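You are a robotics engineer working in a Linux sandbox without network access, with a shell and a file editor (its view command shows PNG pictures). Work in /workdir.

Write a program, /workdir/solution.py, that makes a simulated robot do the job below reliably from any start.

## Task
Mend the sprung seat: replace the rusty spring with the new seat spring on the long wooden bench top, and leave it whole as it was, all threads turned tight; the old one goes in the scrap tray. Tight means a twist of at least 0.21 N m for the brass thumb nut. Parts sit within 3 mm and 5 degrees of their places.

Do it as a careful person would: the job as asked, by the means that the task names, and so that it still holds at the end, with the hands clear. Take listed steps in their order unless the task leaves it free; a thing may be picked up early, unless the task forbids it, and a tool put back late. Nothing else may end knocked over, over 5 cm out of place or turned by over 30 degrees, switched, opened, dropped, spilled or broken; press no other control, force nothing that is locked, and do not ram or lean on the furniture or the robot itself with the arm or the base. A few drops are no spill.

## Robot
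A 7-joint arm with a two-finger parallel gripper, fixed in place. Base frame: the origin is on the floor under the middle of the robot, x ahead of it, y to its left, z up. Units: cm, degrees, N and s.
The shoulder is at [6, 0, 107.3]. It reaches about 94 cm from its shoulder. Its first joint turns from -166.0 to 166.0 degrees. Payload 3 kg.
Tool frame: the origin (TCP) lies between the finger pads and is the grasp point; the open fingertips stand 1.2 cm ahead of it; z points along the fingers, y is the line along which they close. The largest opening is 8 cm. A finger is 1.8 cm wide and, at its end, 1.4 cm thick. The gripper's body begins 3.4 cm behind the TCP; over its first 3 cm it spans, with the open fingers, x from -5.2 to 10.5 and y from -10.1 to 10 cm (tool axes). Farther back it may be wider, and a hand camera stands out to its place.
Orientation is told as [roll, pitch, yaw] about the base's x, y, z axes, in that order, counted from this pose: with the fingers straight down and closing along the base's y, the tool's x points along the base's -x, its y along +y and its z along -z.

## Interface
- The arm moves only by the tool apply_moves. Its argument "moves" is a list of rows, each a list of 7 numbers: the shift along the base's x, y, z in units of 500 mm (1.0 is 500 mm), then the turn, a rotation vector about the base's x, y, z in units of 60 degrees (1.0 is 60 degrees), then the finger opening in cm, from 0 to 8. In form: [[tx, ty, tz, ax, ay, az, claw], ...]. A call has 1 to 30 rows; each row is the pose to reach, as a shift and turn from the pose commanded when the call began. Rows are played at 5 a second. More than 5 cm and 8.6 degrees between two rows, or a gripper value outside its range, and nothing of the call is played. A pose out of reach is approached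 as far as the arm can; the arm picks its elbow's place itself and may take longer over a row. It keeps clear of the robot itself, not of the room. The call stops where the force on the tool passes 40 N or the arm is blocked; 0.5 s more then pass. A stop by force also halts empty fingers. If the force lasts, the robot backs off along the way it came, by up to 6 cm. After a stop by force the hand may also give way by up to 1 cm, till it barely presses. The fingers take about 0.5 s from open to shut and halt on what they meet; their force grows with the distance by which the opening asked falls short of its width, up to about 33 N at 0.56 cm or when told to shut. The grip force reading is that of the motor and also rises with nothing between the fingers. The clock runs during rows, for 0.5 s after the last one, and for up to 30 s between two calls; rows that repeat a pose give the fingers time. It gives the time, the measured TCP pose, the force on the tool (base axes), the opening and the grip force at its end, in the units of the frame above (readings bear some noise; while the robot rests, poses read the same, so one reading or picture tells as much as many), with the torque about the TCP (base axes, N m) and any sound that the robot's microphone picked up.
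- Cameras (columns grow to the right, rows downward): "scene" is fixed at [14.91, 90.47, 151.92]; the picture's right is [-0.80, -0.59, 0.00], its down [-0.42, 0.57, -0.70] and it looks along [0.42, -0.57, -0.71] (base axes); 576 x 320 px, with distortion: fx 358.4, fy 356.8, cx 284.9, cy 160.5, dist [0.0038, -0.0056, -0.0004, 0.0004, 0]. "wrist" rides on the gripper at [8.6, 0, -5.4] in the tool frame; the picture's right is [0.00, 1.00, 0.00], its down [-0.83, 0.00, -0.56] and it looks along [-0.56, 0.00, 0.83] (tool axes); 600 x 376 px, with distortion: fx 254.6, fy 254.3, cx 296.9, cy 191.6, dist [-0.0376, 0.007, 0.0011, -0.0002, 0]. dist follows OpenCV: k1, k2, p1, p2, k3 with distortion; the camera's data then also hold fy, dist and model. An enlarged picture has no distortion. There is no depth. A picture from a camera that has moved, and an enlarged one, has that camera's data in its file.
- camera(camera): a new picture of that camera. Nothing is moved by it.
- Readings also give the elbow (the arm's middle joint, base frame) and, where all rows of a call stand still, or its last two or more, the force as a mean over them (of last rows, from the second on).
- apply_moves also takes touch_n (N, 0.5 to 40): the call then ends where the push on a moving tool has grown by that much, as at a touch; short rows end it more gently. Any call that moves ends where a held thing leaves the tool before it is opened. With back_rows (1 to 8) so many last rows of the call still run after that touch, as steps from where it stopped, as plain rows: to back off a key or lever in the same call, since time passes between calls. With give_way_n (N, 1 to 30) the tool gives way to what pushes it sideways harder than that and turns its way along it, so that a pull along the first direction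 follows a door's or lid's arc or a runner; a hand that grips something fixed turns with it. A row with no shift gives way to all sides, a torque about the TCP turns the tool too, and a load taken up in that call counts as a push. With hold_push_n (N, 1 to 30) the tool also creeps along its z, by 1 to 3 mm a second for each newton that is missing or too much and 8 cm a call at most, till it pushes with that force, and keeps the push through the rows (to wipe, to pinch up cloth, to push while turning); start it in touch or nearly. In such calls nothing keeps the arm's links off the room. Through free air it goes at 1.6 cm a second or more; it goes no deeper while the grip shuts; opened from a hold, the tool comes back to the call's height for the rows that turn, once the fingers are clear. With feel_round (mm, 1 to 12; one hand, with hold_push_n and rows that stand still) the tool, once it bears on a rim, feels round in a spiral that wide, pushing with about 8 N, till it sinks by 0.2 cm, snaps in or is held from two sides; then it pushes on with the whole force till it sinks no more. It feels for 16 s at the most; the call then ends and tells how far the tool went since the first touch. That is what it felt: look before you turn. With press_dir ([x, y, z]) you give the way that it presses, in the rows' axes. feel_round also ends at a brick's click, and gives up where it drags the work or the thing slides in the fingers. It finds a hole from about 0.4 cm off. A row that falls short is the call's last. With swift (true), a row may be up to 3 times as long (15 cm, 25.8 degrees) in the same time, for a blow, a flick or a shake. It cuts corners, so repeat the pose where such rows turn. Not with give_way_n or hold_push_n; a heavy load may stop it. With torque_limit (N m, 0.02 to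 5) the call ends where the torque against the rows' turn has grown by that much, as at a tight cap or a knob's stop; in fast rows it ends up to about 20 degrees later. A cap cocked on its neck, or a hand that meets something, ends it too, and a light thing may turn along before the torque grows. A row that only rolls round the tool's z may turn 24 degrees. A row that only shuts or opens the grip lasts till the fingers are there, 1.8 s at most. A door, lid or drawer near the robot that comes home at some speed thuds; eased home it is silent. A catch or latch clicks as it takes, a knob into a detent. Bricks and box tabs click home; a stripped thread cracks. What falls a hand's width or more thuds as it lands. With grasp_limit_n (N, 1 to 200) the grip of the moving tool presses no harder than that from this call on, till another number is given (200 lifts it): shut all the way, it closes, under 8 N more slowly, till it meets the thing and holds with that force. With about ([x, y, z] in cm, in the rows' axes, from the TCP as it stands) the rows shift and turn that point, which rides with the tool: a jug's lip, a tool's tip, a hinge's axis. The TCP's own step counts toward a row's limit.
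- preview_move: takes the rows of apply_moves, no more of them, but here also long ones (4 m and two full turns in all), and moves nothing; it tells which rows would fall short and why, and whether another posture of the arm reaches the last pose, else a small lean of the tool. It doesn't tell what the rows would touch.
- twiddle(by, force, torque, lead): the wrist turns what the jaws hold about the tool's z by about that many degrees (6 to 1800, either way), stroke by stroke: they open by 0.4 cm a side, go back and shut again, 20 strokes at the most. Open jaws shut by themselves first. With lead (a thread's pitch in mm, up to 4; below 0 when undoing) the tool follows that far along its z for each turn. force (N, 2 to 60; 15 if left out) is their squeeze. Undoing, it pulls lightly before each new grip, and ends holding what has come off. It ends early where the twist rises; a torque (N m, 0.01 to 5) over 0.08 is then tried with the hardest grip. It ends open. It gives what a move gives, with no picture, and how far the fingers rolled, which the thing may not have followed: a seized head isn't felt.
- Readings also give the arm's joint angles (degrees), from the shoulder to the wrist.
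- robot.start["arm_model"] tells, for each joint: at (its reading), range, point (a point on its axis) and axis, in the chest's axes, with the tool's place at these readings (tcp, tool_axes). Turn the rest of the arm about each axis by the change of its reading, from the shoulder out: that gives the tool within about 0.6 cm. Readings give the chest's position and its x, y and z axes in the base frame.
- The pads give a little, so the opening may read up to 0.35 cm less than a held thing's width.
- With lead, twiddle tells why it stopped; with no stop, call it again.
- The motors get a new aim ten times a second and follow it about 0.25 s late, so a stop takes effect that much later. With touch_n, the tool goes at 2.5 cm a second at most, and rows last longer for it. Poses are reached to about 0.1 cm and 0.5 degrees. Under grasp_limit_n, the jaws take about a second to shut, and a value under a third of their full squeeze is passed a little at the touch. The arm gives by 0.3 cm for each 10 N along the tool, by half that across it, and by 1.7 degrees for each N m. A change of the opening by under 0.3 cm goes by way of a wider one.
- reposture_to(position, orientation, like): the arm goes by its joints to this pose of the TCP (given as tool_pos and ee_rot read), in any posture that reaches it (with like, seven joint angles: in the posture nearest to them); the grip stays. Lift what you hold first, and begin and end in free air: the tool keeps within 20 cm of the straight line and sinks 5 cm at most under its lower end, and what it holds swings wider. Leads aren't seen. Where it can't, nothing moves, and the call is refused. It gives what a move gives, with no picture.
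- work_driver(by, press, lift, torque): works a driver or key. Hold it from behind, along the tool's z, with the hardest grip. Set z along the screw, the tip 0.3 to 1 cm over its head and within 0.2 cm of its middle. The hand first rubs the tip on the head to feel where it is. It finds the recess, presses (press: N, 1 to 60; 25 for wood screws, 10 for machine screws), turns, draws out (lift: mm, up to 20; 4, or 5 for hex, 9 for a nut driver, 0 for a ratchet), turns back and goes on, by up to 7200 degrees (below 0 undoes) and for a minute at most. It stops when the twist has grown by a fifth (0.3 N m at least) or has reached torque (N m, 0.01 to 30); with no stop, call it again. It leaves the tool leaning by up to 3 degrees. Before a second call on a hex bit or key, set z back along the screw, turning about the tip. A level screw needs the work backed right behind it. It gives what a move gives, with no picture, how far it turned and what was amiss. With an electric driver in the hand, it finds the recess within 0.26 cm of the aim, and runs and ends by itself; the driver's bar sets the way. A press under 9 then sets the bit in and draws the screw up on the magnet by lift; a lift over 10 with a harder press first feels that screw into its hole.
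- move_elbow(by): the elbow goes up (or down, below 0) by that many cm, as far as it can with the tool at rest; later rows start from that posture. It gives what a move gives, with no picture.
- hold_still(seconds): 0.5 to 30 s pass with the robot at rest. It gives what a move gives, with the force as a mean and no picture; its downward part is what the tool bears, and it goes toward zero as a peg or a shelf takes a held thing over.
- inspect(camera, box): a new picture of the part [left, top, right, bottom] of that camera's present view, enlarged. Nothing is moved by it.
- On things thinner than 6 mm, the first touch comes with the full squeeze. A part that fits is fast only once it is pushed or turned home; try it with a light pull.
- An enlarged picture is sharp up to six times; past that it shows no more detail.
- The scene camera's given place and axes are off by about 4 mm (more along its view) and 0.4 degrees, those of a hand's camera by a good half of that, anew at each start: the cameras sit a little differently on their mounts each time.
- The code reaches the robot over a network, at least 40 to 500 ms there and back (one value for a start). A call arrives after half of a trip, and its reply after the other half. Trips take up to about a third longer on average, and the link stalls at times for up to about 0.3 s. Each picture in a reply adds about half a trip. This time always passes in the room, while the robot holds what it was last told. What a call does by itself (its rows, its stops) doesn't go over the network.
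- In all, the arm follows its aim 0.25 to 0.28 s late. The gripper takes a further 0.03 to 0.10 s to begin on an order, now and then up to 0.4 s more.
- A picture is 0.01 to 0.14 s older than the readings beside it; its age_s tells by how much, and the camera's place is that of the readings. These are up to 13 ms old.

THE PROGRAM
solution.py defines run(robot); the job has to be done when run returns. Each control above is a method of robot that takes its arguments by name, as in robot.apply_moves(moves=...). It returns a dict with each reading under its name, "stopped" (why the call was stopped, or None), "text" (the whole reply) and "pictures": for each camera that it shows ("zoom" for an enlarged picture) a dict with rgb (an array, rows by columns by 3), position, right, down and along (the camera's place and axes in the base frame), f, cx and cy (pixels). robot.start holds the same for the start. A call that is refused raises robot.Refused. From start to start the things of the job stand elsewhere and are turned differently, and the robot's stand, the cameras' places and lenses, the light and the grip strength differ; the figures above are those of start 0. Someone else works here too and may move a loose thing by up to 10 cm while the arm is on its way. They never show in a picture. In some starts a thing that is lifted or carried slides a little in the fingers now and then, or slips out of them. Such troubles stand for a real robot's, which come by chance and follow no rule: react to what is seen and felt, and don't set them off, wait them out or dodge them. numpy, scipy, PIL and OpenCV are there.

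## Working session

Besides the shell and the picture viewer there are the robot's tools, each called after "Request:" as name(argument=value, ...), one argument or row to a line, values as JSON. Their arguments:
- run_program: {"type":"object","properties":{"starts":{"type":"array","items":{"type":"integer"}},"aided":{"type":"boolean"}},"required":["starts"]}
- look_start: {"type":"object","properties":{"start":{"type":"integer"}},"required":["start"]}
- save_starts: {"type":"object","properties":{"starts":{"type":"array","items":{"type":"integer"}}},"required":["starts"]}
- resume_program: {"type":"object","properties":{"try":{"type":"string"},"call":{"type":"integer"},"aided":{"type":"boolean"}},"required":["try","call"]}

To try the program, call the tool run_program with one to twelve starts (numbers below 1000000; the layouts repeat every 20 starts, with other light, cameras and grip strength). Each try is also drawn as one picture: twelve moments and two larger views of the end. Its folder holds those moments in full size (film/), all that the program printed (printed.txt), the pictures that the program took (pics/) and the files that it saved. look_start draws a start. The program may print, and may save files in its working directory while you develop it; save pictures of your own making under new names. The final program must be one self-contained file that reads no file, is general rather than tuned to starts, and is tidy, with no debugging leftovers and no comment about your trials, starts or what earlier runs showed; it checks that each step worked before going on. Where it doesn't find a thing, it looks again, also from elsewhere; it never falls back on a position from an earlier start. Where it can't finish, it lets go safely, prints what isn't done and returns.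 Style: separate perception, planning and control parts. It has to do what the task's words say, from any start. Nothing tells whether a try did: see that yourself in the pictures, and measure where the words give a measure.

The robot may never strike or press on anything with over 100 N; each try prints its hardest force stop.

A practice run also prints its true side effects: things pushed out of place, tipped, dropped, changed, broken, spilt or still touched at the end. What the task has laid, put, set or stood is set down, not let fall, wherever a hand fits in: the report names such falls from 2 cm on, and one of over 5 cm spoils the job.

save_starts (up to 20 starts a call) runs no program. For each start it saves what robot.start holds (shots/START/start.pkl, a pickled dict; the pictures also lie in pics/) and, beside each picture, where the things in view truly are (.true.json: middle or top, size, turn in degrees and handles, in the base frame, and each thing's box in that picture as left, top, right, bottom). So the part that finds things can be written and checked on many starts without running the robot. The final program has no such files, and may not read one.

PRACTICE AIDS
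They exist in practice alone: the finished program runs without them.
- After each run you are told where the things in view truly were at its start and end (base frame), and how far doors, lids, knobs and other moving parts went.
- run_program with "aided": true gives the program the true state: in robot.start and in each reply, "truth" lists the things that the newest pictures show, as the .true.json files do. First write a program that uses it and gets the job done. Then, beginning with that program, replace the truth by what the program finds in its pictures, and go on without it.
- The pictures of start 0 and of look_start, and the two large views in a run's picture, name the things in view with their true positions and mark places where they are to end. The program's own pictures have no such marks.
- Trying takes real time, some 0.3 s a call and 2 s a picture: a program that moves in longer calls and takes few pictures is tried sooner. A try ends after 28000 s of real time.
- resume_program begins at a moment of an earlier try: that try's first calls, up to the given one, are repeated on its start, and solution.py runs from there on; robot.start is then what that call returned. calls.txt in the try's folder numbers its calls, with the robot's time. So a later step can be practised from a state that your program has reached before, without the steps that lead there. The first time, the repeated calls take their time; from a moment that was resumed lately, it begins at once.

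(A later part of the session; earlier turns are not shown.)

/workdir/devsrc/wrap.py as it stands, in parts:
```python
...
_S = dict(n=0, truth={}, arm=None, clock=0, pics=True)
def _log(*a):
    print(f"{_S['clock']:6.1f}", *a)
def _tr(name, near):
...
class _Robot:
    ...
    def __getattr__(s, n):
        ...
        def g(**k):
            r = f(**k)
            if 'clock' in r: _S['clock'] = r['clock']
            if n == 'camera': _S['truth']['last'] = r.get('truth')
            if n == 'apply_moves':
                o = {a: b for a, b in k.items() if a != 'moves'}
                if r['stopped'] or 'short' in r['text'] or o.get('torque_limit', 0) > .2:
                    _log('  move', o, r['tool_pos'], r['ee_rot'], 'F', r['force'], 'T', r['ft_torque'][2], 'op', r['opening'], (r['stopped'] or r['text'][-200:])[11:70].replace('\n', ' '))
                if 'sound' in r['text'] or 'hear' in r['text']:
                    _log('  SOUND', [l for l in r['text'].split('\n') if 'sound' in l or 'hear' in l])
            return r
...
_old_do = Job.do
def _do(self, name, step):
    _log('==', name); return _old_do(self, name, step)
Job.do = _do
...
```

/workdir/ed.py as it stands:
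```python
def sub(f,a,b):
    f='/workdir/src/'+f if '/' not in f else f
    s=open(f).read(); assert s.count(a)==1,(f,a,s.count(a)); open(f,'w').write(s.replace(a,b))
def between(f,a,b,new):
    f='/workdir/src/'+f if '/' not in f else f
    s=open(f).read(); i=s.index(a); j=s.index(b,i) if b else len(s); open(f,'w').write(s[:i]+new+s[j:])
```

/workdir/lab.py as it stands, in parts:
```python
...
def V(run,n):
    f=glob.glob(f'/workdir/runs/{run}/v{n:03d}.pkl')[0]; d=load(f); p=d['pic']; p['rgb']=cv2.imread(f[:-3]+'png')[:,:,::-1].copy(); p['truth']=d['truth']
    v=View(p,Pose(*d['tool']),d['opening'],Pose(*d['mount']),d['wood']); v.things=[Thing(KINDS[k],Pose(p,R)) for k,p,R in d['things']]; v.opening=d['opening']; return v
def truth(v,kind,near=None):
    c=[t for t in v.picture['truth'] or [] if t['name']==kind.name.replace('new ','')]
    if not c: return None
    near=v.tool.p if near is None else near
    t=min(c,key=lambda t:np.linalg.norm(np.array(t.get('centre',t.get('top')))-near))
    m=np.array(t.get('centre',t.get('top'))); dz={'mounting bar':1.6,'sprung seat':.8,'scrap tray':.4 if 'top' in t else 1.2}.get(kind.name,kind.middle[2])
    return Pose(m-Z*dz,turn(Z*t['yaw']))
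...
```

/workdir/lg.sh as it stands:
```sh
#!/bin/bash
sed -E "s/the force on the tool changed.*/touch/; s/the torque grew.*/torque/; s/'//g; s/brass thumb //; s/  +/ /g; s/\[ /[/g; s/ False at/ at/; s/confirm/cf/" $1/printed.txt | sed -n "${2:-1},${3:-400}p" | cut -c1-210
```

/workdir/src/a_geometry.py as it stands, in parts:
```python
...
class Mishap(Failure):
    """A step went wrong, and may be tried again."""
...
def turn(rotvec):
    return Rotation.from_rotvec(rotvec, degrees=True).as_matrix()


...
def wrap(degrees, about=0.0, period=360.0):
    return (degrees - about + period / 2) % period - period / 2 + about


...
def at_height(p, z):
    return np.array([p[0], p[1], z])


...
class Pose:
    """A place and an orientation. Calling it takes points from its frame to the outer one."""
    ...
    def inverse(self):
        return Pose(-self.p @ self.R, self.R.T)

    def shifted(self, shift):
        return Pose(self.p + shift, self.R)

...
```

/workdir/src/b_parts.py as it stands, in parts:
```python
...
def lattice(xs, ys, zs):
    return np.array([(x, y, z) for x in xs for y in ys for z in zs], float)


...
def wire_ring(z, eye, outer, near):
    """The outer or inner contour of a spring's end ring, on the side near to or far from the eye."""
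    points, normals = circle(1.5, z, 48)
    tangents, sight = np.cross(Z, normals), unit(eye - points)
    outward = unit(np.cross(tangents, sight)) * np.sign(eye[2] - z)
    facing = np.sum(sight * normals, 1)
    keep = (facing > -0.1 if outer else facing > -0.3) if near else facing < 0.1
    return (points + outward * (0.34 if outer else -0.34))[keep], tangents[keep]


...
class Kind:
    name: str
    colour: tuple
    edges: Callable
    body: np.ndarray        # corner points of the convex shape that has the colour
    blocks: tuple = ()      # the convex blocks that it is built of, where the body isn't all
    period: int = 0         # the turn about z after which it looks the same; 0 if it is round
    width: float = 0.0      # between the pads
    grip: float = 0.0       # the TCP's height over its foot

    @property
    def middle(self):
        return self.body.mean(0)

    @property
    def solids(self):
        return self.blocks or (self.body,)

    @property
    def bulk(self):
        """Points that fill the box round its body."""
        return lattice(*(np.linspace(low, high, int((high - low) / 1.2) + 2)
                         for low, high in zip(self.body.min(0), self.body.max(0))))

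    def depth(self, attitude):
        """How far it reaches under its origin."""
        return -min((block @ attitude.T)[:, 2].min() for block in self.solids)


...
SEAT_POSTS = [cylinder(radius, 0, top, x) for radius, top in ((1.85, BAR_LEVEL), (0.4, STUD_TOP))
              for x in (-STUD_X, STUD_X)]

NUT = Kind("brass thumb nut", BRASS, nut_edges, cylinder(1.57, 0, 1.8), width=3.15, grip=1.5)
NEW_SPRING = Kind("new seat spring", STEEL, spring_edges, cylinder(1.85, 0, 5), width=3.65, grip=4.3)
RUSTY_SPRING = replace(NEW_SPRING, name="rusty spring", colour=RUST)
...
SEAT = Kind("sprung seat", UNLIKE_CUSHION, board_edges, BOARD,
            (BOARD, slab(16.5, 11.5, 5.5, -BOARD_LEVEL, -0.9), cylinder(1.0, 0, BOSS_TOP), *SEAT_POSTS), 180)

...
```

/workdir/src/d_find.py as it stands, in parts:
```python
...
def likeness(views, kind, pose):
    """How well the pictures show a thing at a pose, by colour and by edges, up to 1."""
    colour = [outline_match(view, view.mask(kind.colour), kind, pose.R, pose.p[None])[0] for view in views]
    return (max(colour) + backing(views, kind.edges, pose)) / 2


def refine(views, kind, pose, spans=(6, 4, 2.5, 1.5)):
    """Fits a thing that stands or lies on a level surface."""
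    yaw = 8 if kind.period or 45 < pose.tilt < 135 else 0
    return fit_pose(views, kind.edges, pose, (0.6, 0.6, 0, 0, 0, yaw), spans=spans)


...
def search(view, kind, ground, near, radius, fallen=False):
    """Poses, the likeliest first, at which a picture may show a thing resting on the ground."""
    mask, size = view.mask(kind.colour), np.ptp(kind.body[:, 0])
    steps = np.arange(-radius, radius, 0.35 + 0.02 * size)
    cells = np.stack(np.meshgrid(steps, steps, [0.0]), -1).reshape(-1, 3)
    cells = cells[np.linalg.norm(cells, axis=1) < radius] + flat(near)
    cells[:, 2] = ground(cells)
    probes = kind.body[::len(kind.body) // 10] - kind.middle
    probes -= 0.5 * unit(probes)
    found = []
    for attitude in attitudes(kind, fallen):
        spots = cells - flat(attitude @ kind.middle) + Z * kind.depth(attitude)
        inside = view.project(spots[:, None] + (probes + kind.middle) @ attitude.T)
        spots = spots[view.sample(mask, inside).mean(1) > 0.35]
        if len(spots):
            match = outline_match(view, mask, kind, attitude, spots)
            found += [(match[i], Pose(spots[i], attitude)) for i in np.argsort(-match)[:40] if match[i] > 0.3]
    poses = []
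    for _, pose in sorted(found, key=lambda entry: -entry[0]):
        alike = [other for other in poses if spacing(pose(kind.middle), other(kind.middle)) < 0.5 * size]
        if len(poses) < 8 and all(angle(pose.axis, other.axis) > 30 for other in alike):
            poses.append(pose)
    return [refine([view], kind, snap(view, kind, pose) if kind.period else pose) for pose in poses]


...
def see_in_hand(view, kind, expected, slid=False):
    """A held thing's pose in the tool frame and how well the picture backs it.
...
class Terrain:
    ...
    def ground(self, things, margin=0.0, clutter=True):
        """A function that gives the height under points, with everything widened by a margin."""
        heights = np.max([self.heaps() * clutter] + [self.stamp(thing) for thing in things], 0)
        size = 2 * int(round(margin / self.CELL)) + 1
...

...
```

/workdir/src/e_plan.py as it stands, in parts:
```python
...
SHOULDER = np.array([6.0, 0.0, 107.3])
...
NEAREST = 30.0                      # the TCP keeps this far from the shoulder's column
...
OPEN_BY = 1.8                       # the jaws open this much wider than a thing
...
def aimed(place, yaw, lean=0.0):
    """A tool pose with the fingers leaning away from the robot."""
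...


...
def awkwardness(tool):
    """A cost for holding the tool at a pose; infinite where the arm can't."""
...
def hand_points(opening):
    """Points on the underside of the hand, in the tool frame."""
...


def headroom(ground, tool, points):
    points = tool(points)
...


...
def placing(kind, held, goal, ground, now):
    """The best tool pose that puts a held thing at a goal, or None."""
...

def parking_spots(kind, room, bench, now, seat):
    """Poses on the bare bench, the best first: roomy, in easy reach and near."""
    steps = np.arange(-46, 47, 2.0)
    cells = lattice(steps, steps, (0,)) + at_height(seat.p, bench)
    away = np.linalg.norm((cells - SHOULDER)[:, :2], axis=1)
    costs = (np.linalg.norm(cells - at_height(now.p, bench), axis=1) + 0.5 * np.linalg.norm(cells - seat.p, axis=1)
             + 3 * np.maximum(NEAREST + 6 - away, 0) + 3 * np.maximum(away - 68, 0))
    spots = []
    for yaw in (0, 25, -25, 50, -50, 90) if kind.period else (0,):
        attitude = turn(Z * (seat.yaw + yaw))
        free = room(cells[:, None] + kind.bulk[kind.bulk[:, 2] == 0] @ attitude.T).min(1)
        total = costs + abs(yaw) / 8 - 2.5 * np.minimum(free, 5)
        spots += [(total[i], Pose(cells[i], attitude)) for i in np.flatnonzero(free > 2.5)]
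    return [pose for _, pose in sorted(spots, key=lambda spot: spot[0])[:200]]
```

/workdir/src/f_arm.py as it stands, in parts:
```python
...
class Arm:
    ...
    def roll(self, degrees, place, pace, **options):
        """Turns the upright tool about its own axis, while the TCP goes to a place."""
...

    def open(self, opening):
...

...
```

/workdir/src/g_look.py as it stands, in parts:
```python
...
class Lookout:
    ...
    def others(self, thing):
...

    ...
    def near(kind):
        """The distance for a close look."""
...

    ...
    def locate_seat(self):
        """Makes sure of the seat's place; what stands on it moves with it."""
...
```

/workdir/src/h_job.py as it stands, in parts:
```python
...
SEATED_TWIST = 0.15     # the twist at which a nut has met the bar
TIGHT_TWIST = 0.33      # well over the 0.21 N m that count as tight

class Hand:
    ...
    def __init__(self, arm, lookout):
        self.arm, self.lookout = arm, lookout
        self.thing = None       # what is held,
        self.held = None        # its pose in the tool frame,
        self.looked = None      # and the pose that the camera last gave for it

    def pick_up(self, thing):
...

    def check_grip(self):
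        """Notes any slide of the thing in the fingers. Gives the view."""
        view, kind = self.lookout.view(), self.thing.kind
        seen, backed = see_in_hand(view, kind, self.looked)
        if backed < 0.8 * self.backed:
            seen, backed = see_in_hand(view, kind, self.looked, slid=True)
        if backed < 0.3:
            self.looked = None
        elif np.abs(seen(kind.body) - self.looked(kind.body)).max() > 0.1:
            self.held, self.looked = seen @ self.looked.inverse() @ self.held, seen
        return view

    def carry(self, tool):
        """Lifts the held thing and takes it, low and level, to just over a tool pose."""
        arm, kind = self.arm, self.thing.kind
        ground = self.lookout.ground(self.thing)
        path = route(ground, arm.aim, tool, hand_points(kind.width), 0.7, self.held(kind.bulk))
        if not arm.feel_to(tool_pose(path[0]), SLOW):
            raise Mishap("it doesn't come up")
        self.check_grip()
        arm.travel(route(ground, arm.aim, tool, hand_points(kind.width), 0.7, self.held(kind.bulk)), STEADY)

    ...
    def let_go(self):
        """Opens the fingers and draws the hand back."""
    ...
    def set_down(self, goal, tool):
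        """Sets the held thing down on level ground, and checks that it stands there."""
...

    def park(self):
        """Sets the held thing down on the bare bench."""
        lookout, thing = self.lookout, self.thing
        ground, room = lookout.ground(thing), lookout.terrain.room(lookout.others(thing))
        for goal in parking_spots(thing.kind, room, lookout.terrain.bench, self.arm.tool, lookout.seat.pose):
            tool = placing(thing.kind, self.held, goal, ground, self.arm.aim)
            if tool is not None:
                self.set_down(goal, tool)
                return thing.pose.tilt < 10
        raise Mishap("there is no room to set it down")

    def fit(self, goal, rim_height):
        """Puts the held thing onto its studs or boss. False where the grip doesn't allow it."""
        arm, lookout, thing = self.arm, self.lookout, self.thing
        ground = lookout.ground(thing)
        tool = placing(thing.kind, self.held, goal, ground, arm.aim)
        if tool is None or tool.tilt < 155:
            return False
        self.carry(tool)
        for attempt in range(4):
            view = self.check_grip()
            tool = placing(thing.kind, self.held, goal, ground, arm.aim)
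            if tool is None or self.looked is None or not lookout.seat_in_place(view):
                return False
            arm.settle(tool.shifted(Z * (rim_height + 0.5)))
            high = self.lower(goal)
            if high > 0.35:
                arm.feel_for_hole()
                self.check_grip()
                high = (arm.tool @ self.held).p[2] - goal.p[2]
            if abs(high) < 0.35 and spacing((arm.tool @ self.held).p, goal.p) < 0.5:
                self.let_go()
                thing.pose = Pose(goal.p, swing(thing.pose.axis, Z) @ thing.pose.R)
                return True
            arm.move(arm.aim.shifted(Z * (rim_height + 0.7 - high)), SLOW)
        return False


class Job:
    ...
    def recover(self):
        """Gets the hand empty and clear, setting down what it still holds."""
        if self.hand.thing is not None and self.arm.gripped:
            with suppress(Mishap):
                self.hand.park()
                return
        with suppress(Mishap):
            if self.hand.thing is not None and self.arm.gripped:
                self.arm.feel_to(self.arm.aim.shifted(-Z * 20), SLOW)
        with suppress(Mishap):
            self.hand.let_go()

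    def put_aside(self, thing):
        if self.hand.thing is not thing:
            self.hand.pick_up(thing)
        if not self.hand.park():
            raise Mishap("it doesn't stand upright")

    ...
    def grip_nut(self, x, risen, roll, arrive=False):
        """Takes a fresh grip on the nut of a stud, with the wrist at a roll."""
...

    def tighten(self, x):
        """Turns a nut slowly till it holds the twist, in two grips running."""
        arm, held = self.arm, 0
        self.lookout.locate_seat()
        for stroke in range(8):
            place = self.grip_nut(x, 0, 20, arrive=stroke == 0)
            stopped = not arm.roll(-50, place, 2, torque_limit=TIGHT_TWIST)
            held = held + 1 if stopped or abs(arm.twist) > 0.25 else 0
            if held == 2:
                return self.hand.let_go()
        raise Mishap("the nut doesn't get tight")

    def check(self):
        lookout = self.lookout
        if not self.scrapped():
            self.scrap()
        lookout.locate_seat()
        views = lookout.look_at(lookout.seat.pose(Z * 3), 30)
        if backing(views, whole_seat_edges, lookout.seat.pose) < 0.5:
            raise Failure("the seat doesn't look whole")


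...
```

View /workdir/tmp/a.png

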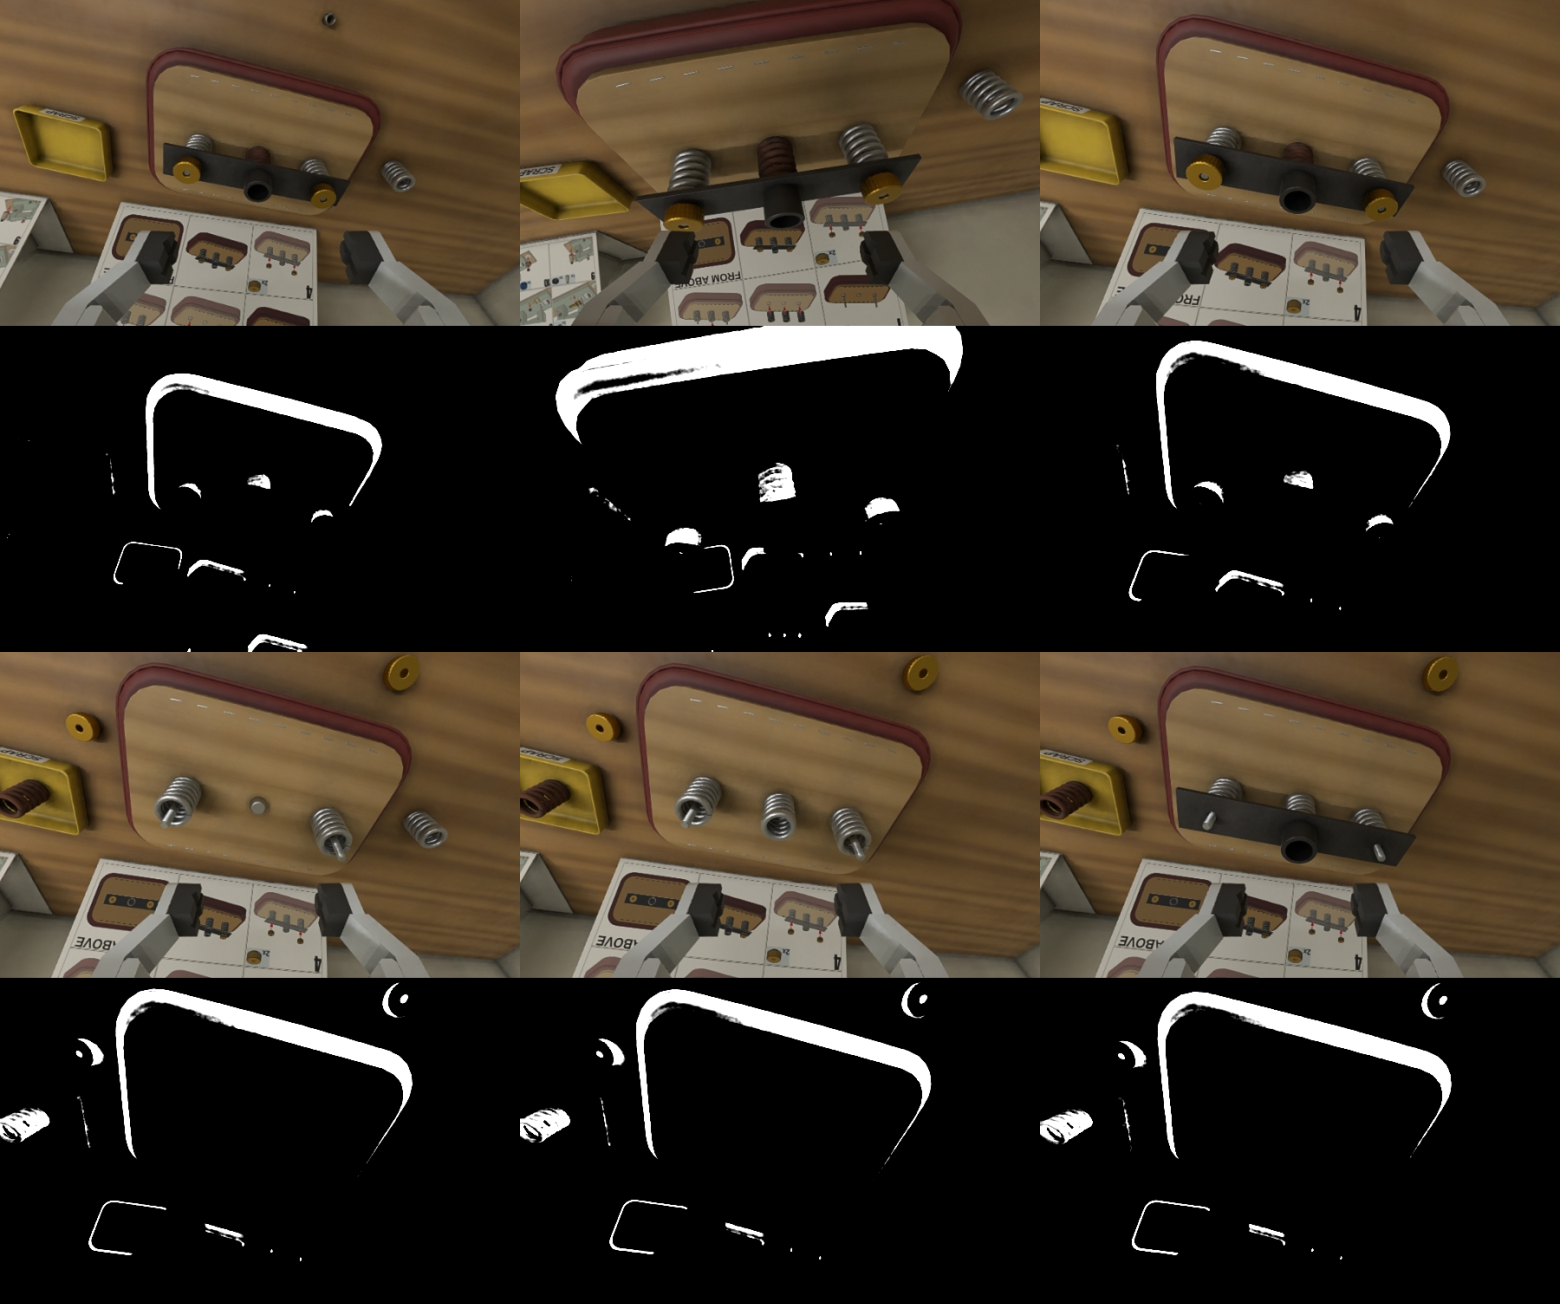

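```bash
cd /workdir; python - <<'E'
from ed import *
sub('d_find.py',"for i in np.argsort(-match)[:40] if match[i] > 0.3]","for i in np.argsort(-match)[:40] if match[i] > 0.25]")
sub('d_find.py',"other(kind.middle)) < 0.5 * size]","other(kind.middle)) < 2.0]")
E
cat > t14.py <<'E'
from lab import *
for r,ns,dz in (('016_start2',(2,3,5,12,45,54,62),-.1),('016_start5',(2,3,5,12,43),.05)):
  for n in ns:
    v=V(r,n); T=truth(v,SEAT).shifted(Z*dz); g=lambda c:np.full(len(c),74+dz); t=time.time(); c=search(v,SEAT,g,T.p+[3,4,0],22); 
    c=sorted([(round(likeness([v],SEAT,p),2),tuple((p.p-T.p)[:2].round(2).tolist()),round(wrap(p.yaw-T.yaw,0,180),1)) for p in c],reverse=True)
    print(n,f'{time.time()-t:.1f}s true {likeness([v],SEAT,refine([v],SEAT,T)):.2f}',c[:4])
E
python t14.py
```

```text
2 1.6s true 0.52 [(np.float64(0.52), (0.44, 0.08), 0.5), (np.float64(0.45), (5.22, -5.16), -89.7), (np.float64(0.32), (5.64, 4.66), -89.5), (np.float64(0.29), (0.21, -5.33), 0.6)]
3 1.6s true 0.46 [(np.float64(0.32), (0.88, 4.14), 0.4), (np.float64(0.29), (-1.37, -0.07), 0.4), (np.float64(0.2), (-1.6, -5.33), 0.4), (np.float64(0.2), (-3.72, -16.04), -12.9)]
5 1.7s true 0.33 [(np.float64(0.37), (0.36, -0.21), 0.6), (np.float64(0.33), (5.56, 4.57), -89.5), (np.float64(0.22), (11.89, -1.42), 1.9), (np.float64(0.18), (4.29, -1.05), 82.9)]
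12 1.7s true 0.59 [(np.float64(0.59), (0.02, 0.03), 0.6), (np.float64(0.42), (4.81, -5.18), -89.5), (np.float64(0.3), (5.07, 0.99), -89.4), (np.float64(0.24), (4.92, -2.51), -89.4)]
45 2.2s true 0.63 [(np.float64(0.63), (0.0, 0.02), 0.7), (np.float64(0.39), (5.21, 4.82), -89.3), (np.float64(0.39), (4.81, -5.2), -89.5), (np.float64(0.38), (0.2, 4.84), 0.7)]
54 2.7s true 0.64 [(np.float64(0.64), (0.01, -0.0), 0.6), (np.float64(0.39), (5.22, 4.76), -89.4), (np.float64(0.39), (4.8, -5.22), -89.6), (np.float64(0.37), (0.16, 3.6), 0.6)]
62 2.6s true 0.57 [(np.float64(0.57), (0.02, 0.06), 0.7), (np.float64(0.4), (4.82, -5.15), -89.4), (np.float64(0.37), (5.22, 4.86), -89.3), (np.float64(0.32), (0.22, 5.23), 0.7)]
2 2.1s true 0.52 [(np.float64(0.52), (0.25, 0.18), -0.4), (np.float64(0.37), (4.05, -5.77), 89.7), (np.float64(0.3), (0.7, 2.23), -0.4), (np.float64(0.26), (-0.46, -3.08), -0.3)]
3 2.1s true 0.42 [(np.float64(0.29), (-5.09, -5.0), -55.5), (np.float64(0.28), (1.5, 4.58), -0.4), (np.float64(0.28), (0.55, 0.26), -0.4), (np.float64(0.26), (5.41, -0.93), 89.6)]
5 1.6s true 0.52 [(np.float64(0.51), (-0.14, -0.1), -1.1), (np.float64(0.17), (-9.72, -3.65), -46.6), (np.float64(0.11), (-14.33, 2.19), 42.1), (np.float64(0.09), (-5.72, 0.21), -43.0)]
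12 1.7s true 0.65 [(np.float64(0.65), (0.08, 0.02), 0.4), (np.float64(0.37), (3.98, -5.87), -89.6), (np.float64(0.31), (-0.35, -2.1), 0.4), (np.float64(0.28), (1.63, -5.4), -89.8)]
43 1.6s true 0.67 [(np.float64(0.67), (0.06, -0.02), 0.5), (np.float64(0.39), (0.98, 4.48), 0.5), (np.float64(0.39), (-0.79, -4.23), 0.5), (np.float64(0.34), (3.97, -5.92), -89.6)]
```

```bash
cd /workdir; python - <<'E'
from ed import *
sub('b_parts.py',"""    grip: float = 0.0       # the TCP's height over its foot
""","""    grip: float = 0.0       # the TCP's height over its foot
    blur: float = 0.1       # how far off the camera may place it in the hand
    framed: float = 1.0     # the share of its outline at which another colour begins
""")
sub('b_parts.py',"width=3.15, grip=1.5)","width=3.15, grip=1.5, blur=0.22)")
sub('b_parts.py',"width=3.65, grip=4.3)","width=3.65, grip=4.3, blur=0.45)")
sub('b_parts.py',"*SEAT_POSTS), 180)","*SEAT_POSTS), 180,\n            framed=0.7)")
sub('b_parts.py',"(0.34 if outer else -0.34)","(0.32 if outer else -0.32)")
sub('d_find.py',"return (max(colour) + backing","return (max(colour) / kind.framed + backing")
between('h_job.py',"    def check_grip(self):","    def carry(",'''    def check_grip(self):
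        """Notes any slide of the thing in the fingers. Gives the view."""
        view, kind = self.lookout.view(), self.thing.kind
        seen, backed = see_in_hand(view, kind, self.looked)
        if backed < 0.8 * self.backed:
            seen, backed = see_in_hand(view, kind, self.looked, slid=True)
        self.in_sight = backed > 0.3
        if self.in_sight and np.linalg.norm(seen(kind.body) - self.looked(kind.body), axis=1).max() > kind.blur:
            self.held, self.looked = seen @ self.looked.inverse() @ self.held, seen
        return view

''')
sub('h_job.py',"if tool is None or self.looked is None or not","if tool is None or not self.in_sight or not")
sub('h_job.py',"""        self.looked = None      # and the pose that the camera last gave for it
""","""        self.looked = None      # the pose that the camera last gave for it,
        self.backed = 0.0       # how well the first picture in the hand bore that out,
        self.in_sight = False   # and whether the last picture showed it
""")
between('h_job.py',"    def tighten(self, x):","    def check(self):",'''    def tighten(self, x):
        """Turns a nut in small steps till it stands the twist with the wrist at rest."""
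        arm = self.arm
        self.lookout.locate_seat()
        for stroke in range(6):
            place, twists = self.grip_nut(x, 0, 20, arrive=stroke == 0), []
            while len(twists) < 16 and max(twists, default=0) < FIRM_TWIST:
                arm.roll(-3, place, 3)
                twists.append(arm.twist)
            if max(twists) > TIGHT_TWIST:
                return self.hand.let_go()
        raise Mishap("the nut doesn't get tight")

''')
sub('h_job.py',"TIGHT_TWIST = 0.33      # well over the 0.21 N m that count as tight","TIGHT_TWIST = 0.25      # the 0.21 N m that count as tight, and the sensor's noise\nFIRM_TWIST = 0.31       # the twist to stop at, if the fingers don't slip before")
between('e_plan.py',"def parking_spots(",None,'''def parking_spots(kind, room, bench, now, seat):
    """Poses on the bare bench, the best first: roomy, in easy reach and near."""
    steps = np.arange(-46, 47, 2.0)
    cells = lattice(steps, steps, (0,)) + at_height(seat.p, bench)
    away = np.linalg.norm((cells - SHOULDER)[:, :2], axis=1)
    costs = (np.linalg.norm(cells - at_height(now.p, bench), axis=1) + 0.5 * np.linalg.norm(cells - seat.p, axis=1)
             + 3 * np.maximum(NEAREST + 6 - away, 0) + 3 * np.maximum(away - 68, 0))
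    spots = []
    for yaw in (0, 25, -25, 50, -50, 90) if kind.period else (0,):
        attitude = turn(Z * (seat.yaw + yaw))
        free = room(cells[:, None] + kind.bulk[kind.bulk[:, 2] == 0] @ attitude.T).min(1)
        total = costs + abs(yaw) / 8 - 2.5 * np.minimum(free, 5)
        spots += [(total[i], Pose(cells[i], attitude)) for i in np.flatnonzero(free > 2.5)]
    return [pose for _, pose in sorted(spots, key=lambda spot: spot[0])[:400]]


def parking(kind, held, spots, ground, now):
    """The first of the spots that leaves room to set a thing down and to grip it afresh, with the tool's pose."""
    for spare in (0.5, 0.0):
        for goal in spots:
            fresh = [aimed(goal(Z * kind.grip), goal.yaw + 90 + yaw) for yaw in ((0,) if kind.period else (0, -40, 40))]
            if not spare or all(awkwardness(tool) < 3 and headroom(ground, tool, hand_points(kind.width + OPEN_BY)) > 0.25
                                for tool in fresh):
                tool = placing(kind, held, goal, ground, now)
                if tool is not None:
                    return goal, tool
    raise Mishap("there is no room to set it down")


''')
between('h_job.py',"    def park(self):","    def fit(",'''    def park(self):
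        """Sets the held thing down on the bare bench."""
        lookout, thing = self.lookout, self.thing
        room = lookout.terrain.room(lookout.others(thing))
        spots = parking_spots(thing.kind, room, lookout.terrain.bench, self.arm.tool, lookout.seat.pose)
        self.set_down(*parking(thing.kind, self.held, spots, lookout.ground(thing), self.arm.aim))

''')
sub('h_job.py',"""        if not self.hand.park():
            raise Mishap("it doesn't stand upright")""","""        self.hand.park()
        if thing.pose.tilt > 10:
            raise Mishap("it doesn't stand upright")""")
sub('/workdir/devsrc/wrap.py',"""    print(f"{_S['clock']:6.1f}", *a)""","""    print(f"{_S['clock']:6.1f}", *a, file=_LOG, flush=True)""")
sub('/workdir/devsrc/wrap.py',"def _log(*a):","_LOG = open('log.txt', 'w')\n_print = print\ndef print(*a, **k):\n    _print(*a, **k)\n    if 'file' not in k: _print('!!', *a, file=_LOG, flush=True)\ndef _log(*a):")
sub('/workdir/devsrc/wrap.py',"if r['stopped'] or 'short' in r['text'] or o.get('torque_limit', 0) > .2:","if _S.get('step', '').startswith('tighten') and len(k['moves']) == 3 and abs(k['moves'][-1][5]) > .01:\n                    _S.setdefault('tw', []).append(r['ft_torque'][2])\n                if r['stopped'] or 'short' in r['text']:")
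sub('/workdir/devsrc/wrap.py',"    _log('==', name); return _old_do(self, name, step)","    _log('==', name); _S['step'] = name; r = _old_do(self, name, step)\n    if _S.get('tw'): _log('twists', _S.pop('tw'))\n    return r")
E
sed -i 's#$1/printed.txt#$1/log.txt#' lg.sh; ./build.sh; python t14.py | cut -c1-150; python t12.py | head -32
```

```text
1496 solution.py
2 1.9s true 0.63 [(np.float64(0.63), (0.44, 0.08), 0.5), (np.float64(0.55), (5.22, -5.16), -89.7), (np.float64(0.39), (5.64, 4.66), -89.5), (np.float6
3 2.3s true 0.54 [(np.float64(0.39), (0.88, 4.14), 0.4), (np.float64(0.29), (-1.37, -0.07), 0.4), (np.float64(0.24), (-3.72, -16.04), -12.9), (np.floa
5 2.2s true 0.37 [(np.float64(0.41), (0.36, -0.21), 0.6), (np.float64(0.4), (5.56, 4.57), -89.5), (np.float64(0.24), (11.89, -1.42), 1.9), (np.float64
12 2.2s true 0.68 [(np.float64(0.68), (0.02, 0.03), 0.6), (np.float64(0.5), (4.81, -5.18), -89.5), (np.float64(0.37), (5.07, 0.99), -89.4), (np.float6
45 2.3s true 0.72 [(np.float64(0.72), (0.0, 0.02), 0.7), (np.float64(0.47), (4.81, -5.2), -89.5), (np.float64(0.46), (5.21, 4.82), -89.3), (np.float64
54 2.4s true 0.72 [(np.float64(0.72), (0.01, -0.0), 0.6), (np.float64(0.48), (4.8, -5.22), -89.6), (np.float64(0.46), (5.22, 4.76), -89.4), (np.float6
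62 2.5s true 0.65 [(np.float64(0.65), (0.02, 0.06), 0.7), (np.float64(0.48), (4.82, -5.15), -89.4), (np.float64(0.44), (5.22, 4.86), -89.3), (np.float
2 2.7s true 0.63 [(np.float64(0.63), (0.25, 0.18), -0.4), (np.float64(0.44), (4.05, -5.77), 89.7), (np.float64(0.36), (0.7, 2.23), -0.4), (np.float64(
3 1.7s true 0.50 [(np.float64(0.36), (-5.09, -5.0), -55.5), (np.float64(0.35), (1.5, 4.58), -0.4), (np.float64(0.31), (0.55, 0.26), -0.4), (np.float64
5 2.2s true 0.59 [(np.float64(0.58), (-0.14, -0.1), -1.1), (np.float64(0.19), (-9.72, -3.65), -46.6), (np.float64(0.13), (-14.33, 2.19), 42.1), (np.fl
12 2.4s true 0.74 [(np.float64(0.74), (0.08, 0.02), 0.4), (np.float64(0.43), (3.98, -5.87), -89.6), (np.float64(0.34), (-0.35, -2.1), 0.4), (np.float6
43 1.9s true 0.76 [(np.float64(0.76), (0.06, -0.02), 0.5), (np.float64(0.45), (0.98, 4.48), 0.5), (np.float64(0.45), (-0.79, -4.23), 0.5), (np.float64
46 new [0.01 0.02] 0.82 
47 new [-0.07 -0.  ] 0.81 
48 new [-0.05 -0.05] 0.63  [-0.17 -0.02  0.14] -0.1 0.84 [-0.18 -0.02  0.15] -0.1 0.84
49 new [-0.12 -0.02] 0.56  [-0.09 -0.    0.17] 0.4 0.77 [-0.09 -0.    0.17] 0.4 0.77
50 new [-0.01  0.01] 0.63  [-0.02  0.01  0.05] 0.6 0.78 [-0.02  0.01  0.05] 0.6 0.78
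51 new [ 0.03 -0.03] 0.57  [-0.1  -0.02  0.09] 1.3 0.85 [-0.1  -0.02  0.09] 1.3 0.85
52 new [0.02 0.02] 0.57  [-0.22  0.06  0.15] 0.2 0.88 [-0.24  0.06  0.15] 0.1 0.88
53 new [-0.1  0. ] 0.86 
36 rus [-0.04  0.01] 0.90 
37 rus [-0.09 -0.03] 0.85 
38 rus [-0.05 -0.02] 0.68  [ 0.09 -0.02 -0.02] -0.9 0.89 [ 0.09 -0.02 -0.02] -0.9 0.89
39 rus [ 0.04 -0.05] 0.70  [ 0.02 -0.04 -0.04] -1.1 0.88 [ 0.02 -0.04 -0.04] -1.1 0.88
40 rus [-0.07 -0.05] 0.65  [ 0.08 -0.05  0.01] -1.1 0.94 [ 0.08 -0.05  0.01] -1.2 0.94
41 rus [-0.04  0.03] 0.66  [ 0.07  0.03 -0.  ] -1.0 0.93 [ 0.07  0.03 -0.  ] -1.0 0.93
42 rus [-0.06  0.03] 0.85 
44 new [ 0.02 -0.01] 0.81 
45 new [-0.05 -0.02] 0.78 
46 new [-0.06 -0.01] 0.59  [-0.14  0.01  0.14] -0.3 0.78 [-0.14  0.01  0.13] -0.3 0.78
47 new [-0.06  0.03] 0.60  [-0.07  0.03  0.11] 0.2 0.77 [-0.07  0.03  0.11] 0.2 0.77
48 new [-0.03 -0.  ] 0.62  [-0.   -0.02  0.04] 0.7 0.85 [-0.   -0.02  0.04] 0.7 0.85
49 new [-0.05 -0.05] 0.59  [-0.03 -0.06  0.07] 0.4 0.86 [-0.03 -0.06  0.07] 0.4 0.86
50 new [-0.01 -0.04] 0.84 
34 rus [-0.01 -0.02] 0.88 
35 rus [-0. -0.] 0.82 
36 rus [-0.01 -0.02] 0.73  [ 0.06 -0.03 -0.03] -1.1 0.83 [ 0.06 -0.03 -0.03] -1.1 0.82
37 rus [-0.02 -0.02] 0.68  [ 0.03 -0.05 -0.01] -0.3 0.89 [ 0.07 -0.02 -0.02] -1.2 0.89
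38 rus [-0.   -0.01] 0.67  [-0.01  0.    0.03] -1.3 0.95 [-0.01  0.    0.03] -1.3 0.95
39 rus [0.04 0.01] 0.73  [ 0.02  0.   -0.04] -1.2 0.93 [ 0.02  0.   -0.04] -1.2 0.93
40 rus [0.06 0.01] 0.81 
0.7966889790916349
0.7905511709868006
2 [(array([ 5.22, -5.16]), np.float64(0.55)), (array([0.44, 0.08]), np.float64(0.63)), (array([5.46, 0.54]), np.float64(0.34)), (array([ 5.34, -2.31]), np.float64(0.33)), (array([5.64, 4.65]), np.float64(0.39)), (array([ 8.49, -7.57]), np.float64(0.18)), (array([ 0.21, -5.32]), np.float64(0.33)), (array([11.69, -0.66]), np.float64(0.32))]
```

Request:
run_program(
  starts=[0,1,4,7,10,12,17,18],
  aided=true,
)

```text
start 0: the program ran to its end; ended at 727 s after 451 calls; force stops 0; side effects: none; picture: runs/017_start0/film.png
truly, at the start (base frame, cm): sprung seat middle [67.5, 40.2, 80.4], turned -96.0 degrees; seat spring middle [68.4, 48.6, 82.1], turned -96.0 degrees; seat spring middle [48.7, 66.4, 76.5], turned 142.0 degrees; seat spring middle [66.7, 31.7, 82.1], turned -96.0 degrees; mounting bar middle [67.5, 40.2, 86.2], turned -96.0 degrees; brass thumb nut middle [68.4, 48.6, 86.0], turned -96.0 degrees; brass thumb nut middle [66.7, 31.7, 86.0], turned -96.0 degrees; rusty spring middle [67.5, 40.2, 82.1], turned -96.0 degrees; scrap tray top [57.7, 11.8, 74.4], turned -57.0 degrees; tension spring middle [44.7, 46.5, 74.9], turned -103.0 degrees
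truly, at the end (base frame, cm): sprung seat middle [67.5, 40.2, 80.4], turned -96.0 degrees; seat spring middle [68.4, 48.6, 82.1], turned -96.0 degrees; seat spring middle [67.6, 40.2, 82.1], turned 146.0 degrees; seat spring middle [66.7, 31.7, 82.1], turned -96.0 degrees; mounting bar middle [67.6, 40.2, 86.2], turned -96.0 degrees; brass thumb nut middle [68.4, 48.6, 86.0], turned -46.0 degrees; brass thumb nut middle [66.7, 31.7, 86.0], turned -35.0 degrees; rusty spring middle [57.8, 11.8, 76.9], turned -97.0 degrees; scrap tray top [57.7, 11.8, 74.4], turned -57.0 degrees; tension spring middle [44.7, 46.5, 74.9], turned -103.0 degrees; scrap tray middle [57.7, 11.8, 75.2], turned -57.0 degrees; leaflet middle [92.3, 39.1, 87.3], turned -90.0 degrees
put the bar back: it slipped out of the fingers
The seat is mended.

start 1: the program ran to its end; ended at 685 s after 435 calls; force stops 0; side effects: none; picture: runs/017_start1/film.png
truly, at the start (base frame, cm): sprung seat middle [60.4, 9.4, 80.4], turned -86.0 degrees; seat spring middle [59.8, 17.9, 82.1], turned -86.0 degrees; seat spring middle [72.8, 35.8, 76.5], turned 115.0 degrees; seat spring middle [61.0, 1.0, 82.1], turned -86.0 degrees; mounting bar middle [60.4, 9.4, 86.2], turned -86.0 degrees; brass thumb nut middle [59.8, 17.9, 86.0], turned -86.0 degrees; brass thumb nut middle [61.0, 1.0, 86.0], turned -86.0 degrees; rusty spring middle [60.4, 9.4, 82.1], turned -86.0 degrees; scrap tray top [64.7, -19.3, 74.4], turned -58.0 degrees; tension spring middle [44.7, 16.5, 74.9], turned -103.0 degrees
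truly, at the end (base frame, cm): sprung seat middle [60.4, 9.4, 80.4], turned -86.0 degrees; seat spring middle [59.8, 17.9, 82.1], turned -86.0 degrees; seat spring middle [60.4, 9.4, 82.1], turned 119.0 degrees; seat spring middle [60.9, 1.0, 82.1], turned -86.0 degrees; mounting bar middle [60.3, 9.4, 86.2], turned -86.0 degrees; brass thumb nut middle [59.8, 17.9, 86.0], turned -42.0 degrees; brass thumb nut middle [60.9, 1.0, 86.0], turned -54.0 degrees; rusty spring middle [65.8, -19.0, 76.9], turned -82.0 degrees; scrap tray top [64.7, -19.3, 74.4], turned -58.0 degrees; tension spring middle [44.7, 16.5, 74.9], turned -103.0 degrees; scrap tray middle [64.7, -19.3, 75.2], turned -58.0 degrees; leaflet middle [88.8, 5.5, 87.3], turned -95.0 degrees
screw the second nut on: it slipped out of the fingers
The seat is mended.

start 4: the program ran to its end; ended at 695 s after 427 calls; force stops 0; side effects: none; picture: runs/017_start4/film.png
truly, at the start (base frame, cm): sprung seat middle [57.4, 23.8, 80.4], turned -98.0 degrees; seat spring middle [58.6, 32.2, 82.1], turned -98.0 degrees; seat spring middle [58.4, 45.6, 76.5], turned -7.0 degrees; seat spring middle [56.2, 15.4, 82.1], turned -98.0 degrees; mounting bar middle [57.4, 23.8, 86.2], turned -98.0 degrees; brass thumb nut middle [58.6, 32.2, 86.0], turned -98.0 degrees; brass thumb nut middle [56.2, 15.4, 86.0], turned -98.0 degrees; rusty spring middle [57.4, 23.8, 82.1], turned -98.0 degrees; scrap tray top [65.5, -8.8, 74.4], turned -101.0 degrees; tension spring middle [39.7, 26.5, 74.9], turned -103.0 degrees
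truly, at the end (base frame, cm): sprung seat middle [57.4, 23.8, 80.4], turned -98.0 degrees; seat spring middle [58.6, 32.2, 82.1], turned -98.0 degrees; seat spring middle [57.4, 23.7, 82.1], turned 35.0 degrees; seat spring middle [56.2, 15.4, 82.1], turned -98.0 degrees; mounting bar middle [57.5, 23.9, 86.2], turned -98.0 degrees; brass thumb nut middle [58.6, 32.2, 86.0], turned -41.0 degrees; brass thumb nut middle [56.2, 15.3, 86.0], turned -46.0 degrees; rusty spring middle [65.5, -8.8, 76.9], turned -101.0 degrees; scrap tray top [65.5, -8.8, 74.4], turned -101.0 degrees; tension spring middle [39.7, 26.5, 74.9], turned -103.0 degrees; leaflet middle [85.4, 17.8, 87.3], turned -86.0 degrees; scrap tray middle [65.5, -8.8, 75.2], turned -101.0 degrees
The seat is mended.

start 7: the program ran to its end; ended at 966 s after 487 calls; force stops 0; side effects: none; picture: runs/017_start7/film.png
truly, at the start (base frame, cm): sprung seat middle [60.3, 15.7, 80.4], turned -96.0 degrees; seat spring middle [61.1, 24.1, 82.1], turned -96.0 degrees; seat spring middle [51.1, 45.3, 76.5], turned -18.0 degrees; seat spring middle [59.4, 7.2, 82.1], turned -96.0 degrees; mounting bar middle [60.3, 15.7, 86.2], turned -96.0 degrees; brass thumb nut middle [61.1, 24.1, 86.0], turned -96.0 degrees; brass thumb nut middle [59.4, 7.2, 86.0], turned -96.0 degrees; rusty spring middle [60.3, 15.7, 82.1], turned -96.0 degrees; scrap tray top [53.1, -13.2, 74.4], turned -95.0 degrees; tension spring middle [39.7, 21.5, 74.9], turned -103.0 degrees
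truly, at the end (base frame, cm): sprung seat middle [63.7, 4.0, 80.4], turned -86.0 degrees; seat spring middle [63.2, 12.5, 82.1], turned -86.0 degrees; seat spring middle [63.6, 4.1, 82.1], turned -42.0 degrees; seat spring middle [64.2, -4.4, 82.1], turned -86.0 degrees; mounting bar middle [63.7, 4.0, 86.2], turned -86.0 degrees; brass thumb nut middle [63.2, 12.5, 86.0], turned -42.0 degrees; brass thumb nut middle [64.2, -4.5, 86.0], turned -40.0 degrees; rusty spring middle [54.0, -18.5, 76.9], turned -113.0 degrees; scrap tray top [53.8, -18.6, 74.4], turned -113.0 degrees; scrap tray middle [53.8, -18.6, 75.2], turned -113.0 degrees; tension spring middle [39.7, 21.5, 74.9], turned -103.0 degrees; leaflet middle [87.7, 12.6, 87.3], turned -92.0 degrees
lift the bar off: it slipped out of the fingers
lift the bar off: it doesn't come up
fit the new spring: it can't be put on from this grip
The seat is mended.

start 10: the program ran to its end; ended at 409 s after 207 calls; force stops 0; side effects: none; picture: runs/017_start10/film.png
truly, at the start (base frame, cm): sprung seat middle [57.4, 44.6, 80.4], turned -95.0 degrees; seat spring middle [58.2, 53.1, 82.1], turned -95.0 degrees; seat spring middle [53.1, 69.8, 76.5], turned 59.0 degrees; seat spring middle [56.7, 36.2, 82.1], turned -95.0 degrees; mounting bar middle [57.4, 44.6, 86.2], turned -95.0 degrees; brass thumb nut middle [58.2, 53.1, 86.0], turned -95.0 degrees; brass thumb nut middle [56.7, 36.2, 86.0], turned -95.0 degrees; rusty spring middle [57.4, 44.6, 82.1], turned -95.0 degrees; scrap tray top [62.8, 15.6, 74.4], turned -101.0 degrees; tension spring middle [39.7, 51.5, 74.9], turned -103.0 degrees; scrap tray middle [62.8, 15.6, 75.2], turned -101.0 degrees
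truly, at the end (base frame, cm): sprung seat middle [57.4, 44.6, 80.4], turned -95.0 degrees; seat spring middle [58.1, 53.1, 82.1], turned -95.0 degrees; seat spring middle [53.1, 69.8, 76.5], turned 59.0 degrees; mounting bar middle [35.4, 42.5, 75.6], turned -70.0 degrees; brass thumb nut middle [35.4, 24.6, 74.9], turned -14.0 degrees; rusty spring middle [63.0, 15.8, 76.9], turned -91.0 degrees; tension spring middle [39.7, 51.5, 74.9], turned -103.0 degrees; leaflet middle [84.7, 53.5, 87.3], turned -95.0 degrees
fit the new spring: there is no room to grip it
fit the new spring: there is no room to grip it
fit the new spring: there is no room to grip it
fit the new spring: there is no room to grip it
fit the new spring: there is no room to grip it
fit the new spring: there is no room to grip it
Stopped: it went wrong again and again. Not done: fit the new spring; put the bar back; screw the first nut on; screw the second nut on; tighten the first nut; tighten the second nut; check the work.

start 12: the program ran to its end; ended at 679 s after 425 calls; force stops 0; side effects: none; picture: runs/017_start12/film.png
truly, at the start (base frame, cm): sprung seat middle [61.5, 29.7, 80.4], turned -83.0 degrees; seat spring middle [60.5, 38.2, 82.1], turned -83.0 degrees; seat spring middle [66.4, 54.0, 76.5], turned 155.0 degrees; seat spring middle [62.6, 21.3, 82.1], turned -83.0 degrees; mounting bar middle [61.5, 29.7, 86.2], turned -83.0 degrees; brass thumb nut middle [60.5, 38.2, 86.0], turned -83.0 degrees; brass thumb nut middle [62.6, 21.3, 86.0], turned -83.0 degrees; rusty spring middle [61.5, 29.7, 82.1], turned -83.0 degrees; scrap tray top [54.4, -0.6, 74.4], turned -126.0 degrees; scrap tray middle [54.4, -0.6, 75.2], turned -126.0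 degrees; large bobbin middle [57.7, -23.5, 76.1], turned -90.0 degrees; tension nut middle [63.5, -23.5, 75.6], turned -90.0 degrees; bay cover plate middle [70.9, -24.3, 75.5], turned -90.0 degrees; parts block middle [64.7, -26.8, 74.8], turned -90.0 degrees; bobbin case middle [57.7, -30.3, 76.2], turned -90.0 degrees
truly, at the end (base frame, cm): sprung seat middle [61.5, 29.7, 80.4], turned -83.0 degrees; seat spring middle [60.5, 38.2, 82.1], turned -83.0 degrees; seat spring middle [61.5, 29.8, 82.1], turned 172.0 degrees; seat spring middle [62.6, 21.3, 82.1], turned -83.0 degrees; mounting bar middle [61.6, 29.8, 86.2], turned -83.0 degrees; brass thumb nut middle [60.5, 38.2, 86.0], turned -32.0 degrees; brass thumb nut middle [62.6, 21.3, 86.0], turned -36.0 degrees; rusty spring middle [54.4, -0.4, 76.9], turned -86.0 degrees; scrap tray top [54.4, -0.6, 74.4], turned -126.0 degrees; tension spring middle [44.7, 36.5, 74.9], turned -103.0 degrees; scrap tray middle [54.4, -0.6, 75.2], turned -126.0 degrees; leaflet middle [89.9, 36.9, 87.3], turned -85.0 degrees
screw the first nut on: it is no longer where it was
The seat is mended.

start 17: the program ran to its end; ended at 400 s after 218 calls; force stops 0; side effects: none; picture: runs/017_start17/film.png
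truly, at the start (base frame, cm): sprung seat middle [64.3, 39.1, 80.4], turned -102.0 degrees; seat spring middle [66.1, 47.4, 82.1], turned -102.0 degrees; seat spring middle [65.1, 65.1, 76.5], turned -145.0 degrees; seat spring middle [62.6, 30.8, 82.1], turned -102.0 degrees; mounting bar middle [64.3, 39.1, 86.2], turned -102.0 degrees; brass thumb nut middle [66.1, 47.4, 86.0], turned -102.0 degrees; brass thumb nut middle [62.6, 30.8, 86.0], turned -102.0 degrees; rusty spring middle [64.3, 39.1, 82.1], turned -102.0 degrees; scrap tray top [51.0, 11.1, 74.4], turned -79.0 degrees; large bobbin middle [57.7, -13.5, 76.1], turned -90.0 degrees; bobbin case middle [57.7, -20.3, 76.2], turned -90.0 degrees; tension nut middle [63.5, -13.5, 75.6], turned -90.0 degrees; parts block middle [64.7, -16.8, 74.8], turned -90.0 degrees; bay cover plate middle [70.9, -14.3, 75.5], turned -90.0 degrees; reel collar middle [71.3, -21.0, 75.4], turned -90.0 degrees; scrap tray middle [51.0, 11.1, 75.2], turned -79.0 degrees
truly, at the end (base frame, cm): sprung seat middle [64.3, 39.1, 80.4], turned -102.0 degrees; seat spring middle [66.1, 47.4, 82.1], turned -102.0 degrees; seat spring middle [65.1, 65.1, 76.5], turned -145.0 degrees; mounting bar middle [38.3, 39.1, 75.6], turned -77.0 degrees; brass thumb nut middle [40.4, 21.1, 74.9], turned -21.0 degrees; rusty spring middle [51.1, 11.1, 76.9], turned -99.0 degrees; scrap tray top [51.0, 11.1, 74.4], turned -79.0 degrees; leaflet middle [92.6, 48.4, 87.3], turned -89.0 degrees
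fit the new spring: there is no room to grip it
fit the new spring: there is no room to grip it
fit the new spring: there is no room to grip it
fit the new spring: there is no room to grip it
fit the new spring: there is no room to grip it
fit the new spring: there is no room to grip it
Stopped: it went wrong again and again. Not done: fit the new spring; put the bar back; screw the first nut on; screw the second nut on; tighten the first nut; tighten the second nut; check the work.

start 18: the program ran to its end; ended at 677 s after 416 calls; force stops 0; side effects: none; picture: runs/017_start18/film.png
truly, at the start (base frame, cm): sprung seat middle [60.7, 15.7, 80.4], turned -94.0 degrees; seat spring middle [61.3, 24.1, 82.1], turned -94.0 degrees; seat spring middle [50.6, 43.4, 76.5], turned -76.0 degrees; seat spring middle [60.2, 7.2, 82.1], turned -94.0 degrees; mounting bar middle [60.7, 15.7, 86.2], turned -94.0 degrees; brass thumb nut middle [61.3, 24.1, 86.0], turned -94.0 degrees; brass thumb nut middle [60.2, 7.2, 86.0], turned -94.0 degrees; rusty spring middle [60.7, 15.7, 82.1], turned -94.0 degrees; scrap tray top [55.5, -10.7, 74.4], turned -103.0 degrees; tension spring middle [44.7, 21.5, 74.9], turned -103.0 degrees
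truly, at the end (base frame, cm): sprung seat middle [60.7, 15.6, 80.4], turned -94.0 degrees; seat spring middle [61.3, 24.1, 82.1], turned -94.0 degrees; seat spring middle [60.8, 15.6, 82.1], turned -80.0 degrees; seat spring middle [60.1, 7.2, 82.1], turned -94.0 degrees; mounting bar middle [60.7, 15.6, 86.2], turned -94.0 degrees; brass thumb nut middle [61.3, 24.1, 86.0], turned -43.0 degrees; brass thumb nut middle [60.1, 7.2, 86.0], turned -71.0 degrees; rusty spring middle [55.4, -10.7, 76.9], turned -92.0 degrees; scrap tray top [55.5, -10.7, 74.4], turned -103.0 degrees; tension spring middle [44.7, 21.5, 74.9], turned -103.0 degrees; scrap tray middle [55.5, -10.7, 75.2], turned -103.0 degrees; leaflet middle [88.0, 8.6, 87.3], turned -93.0 degrees
The seat is mended.
```

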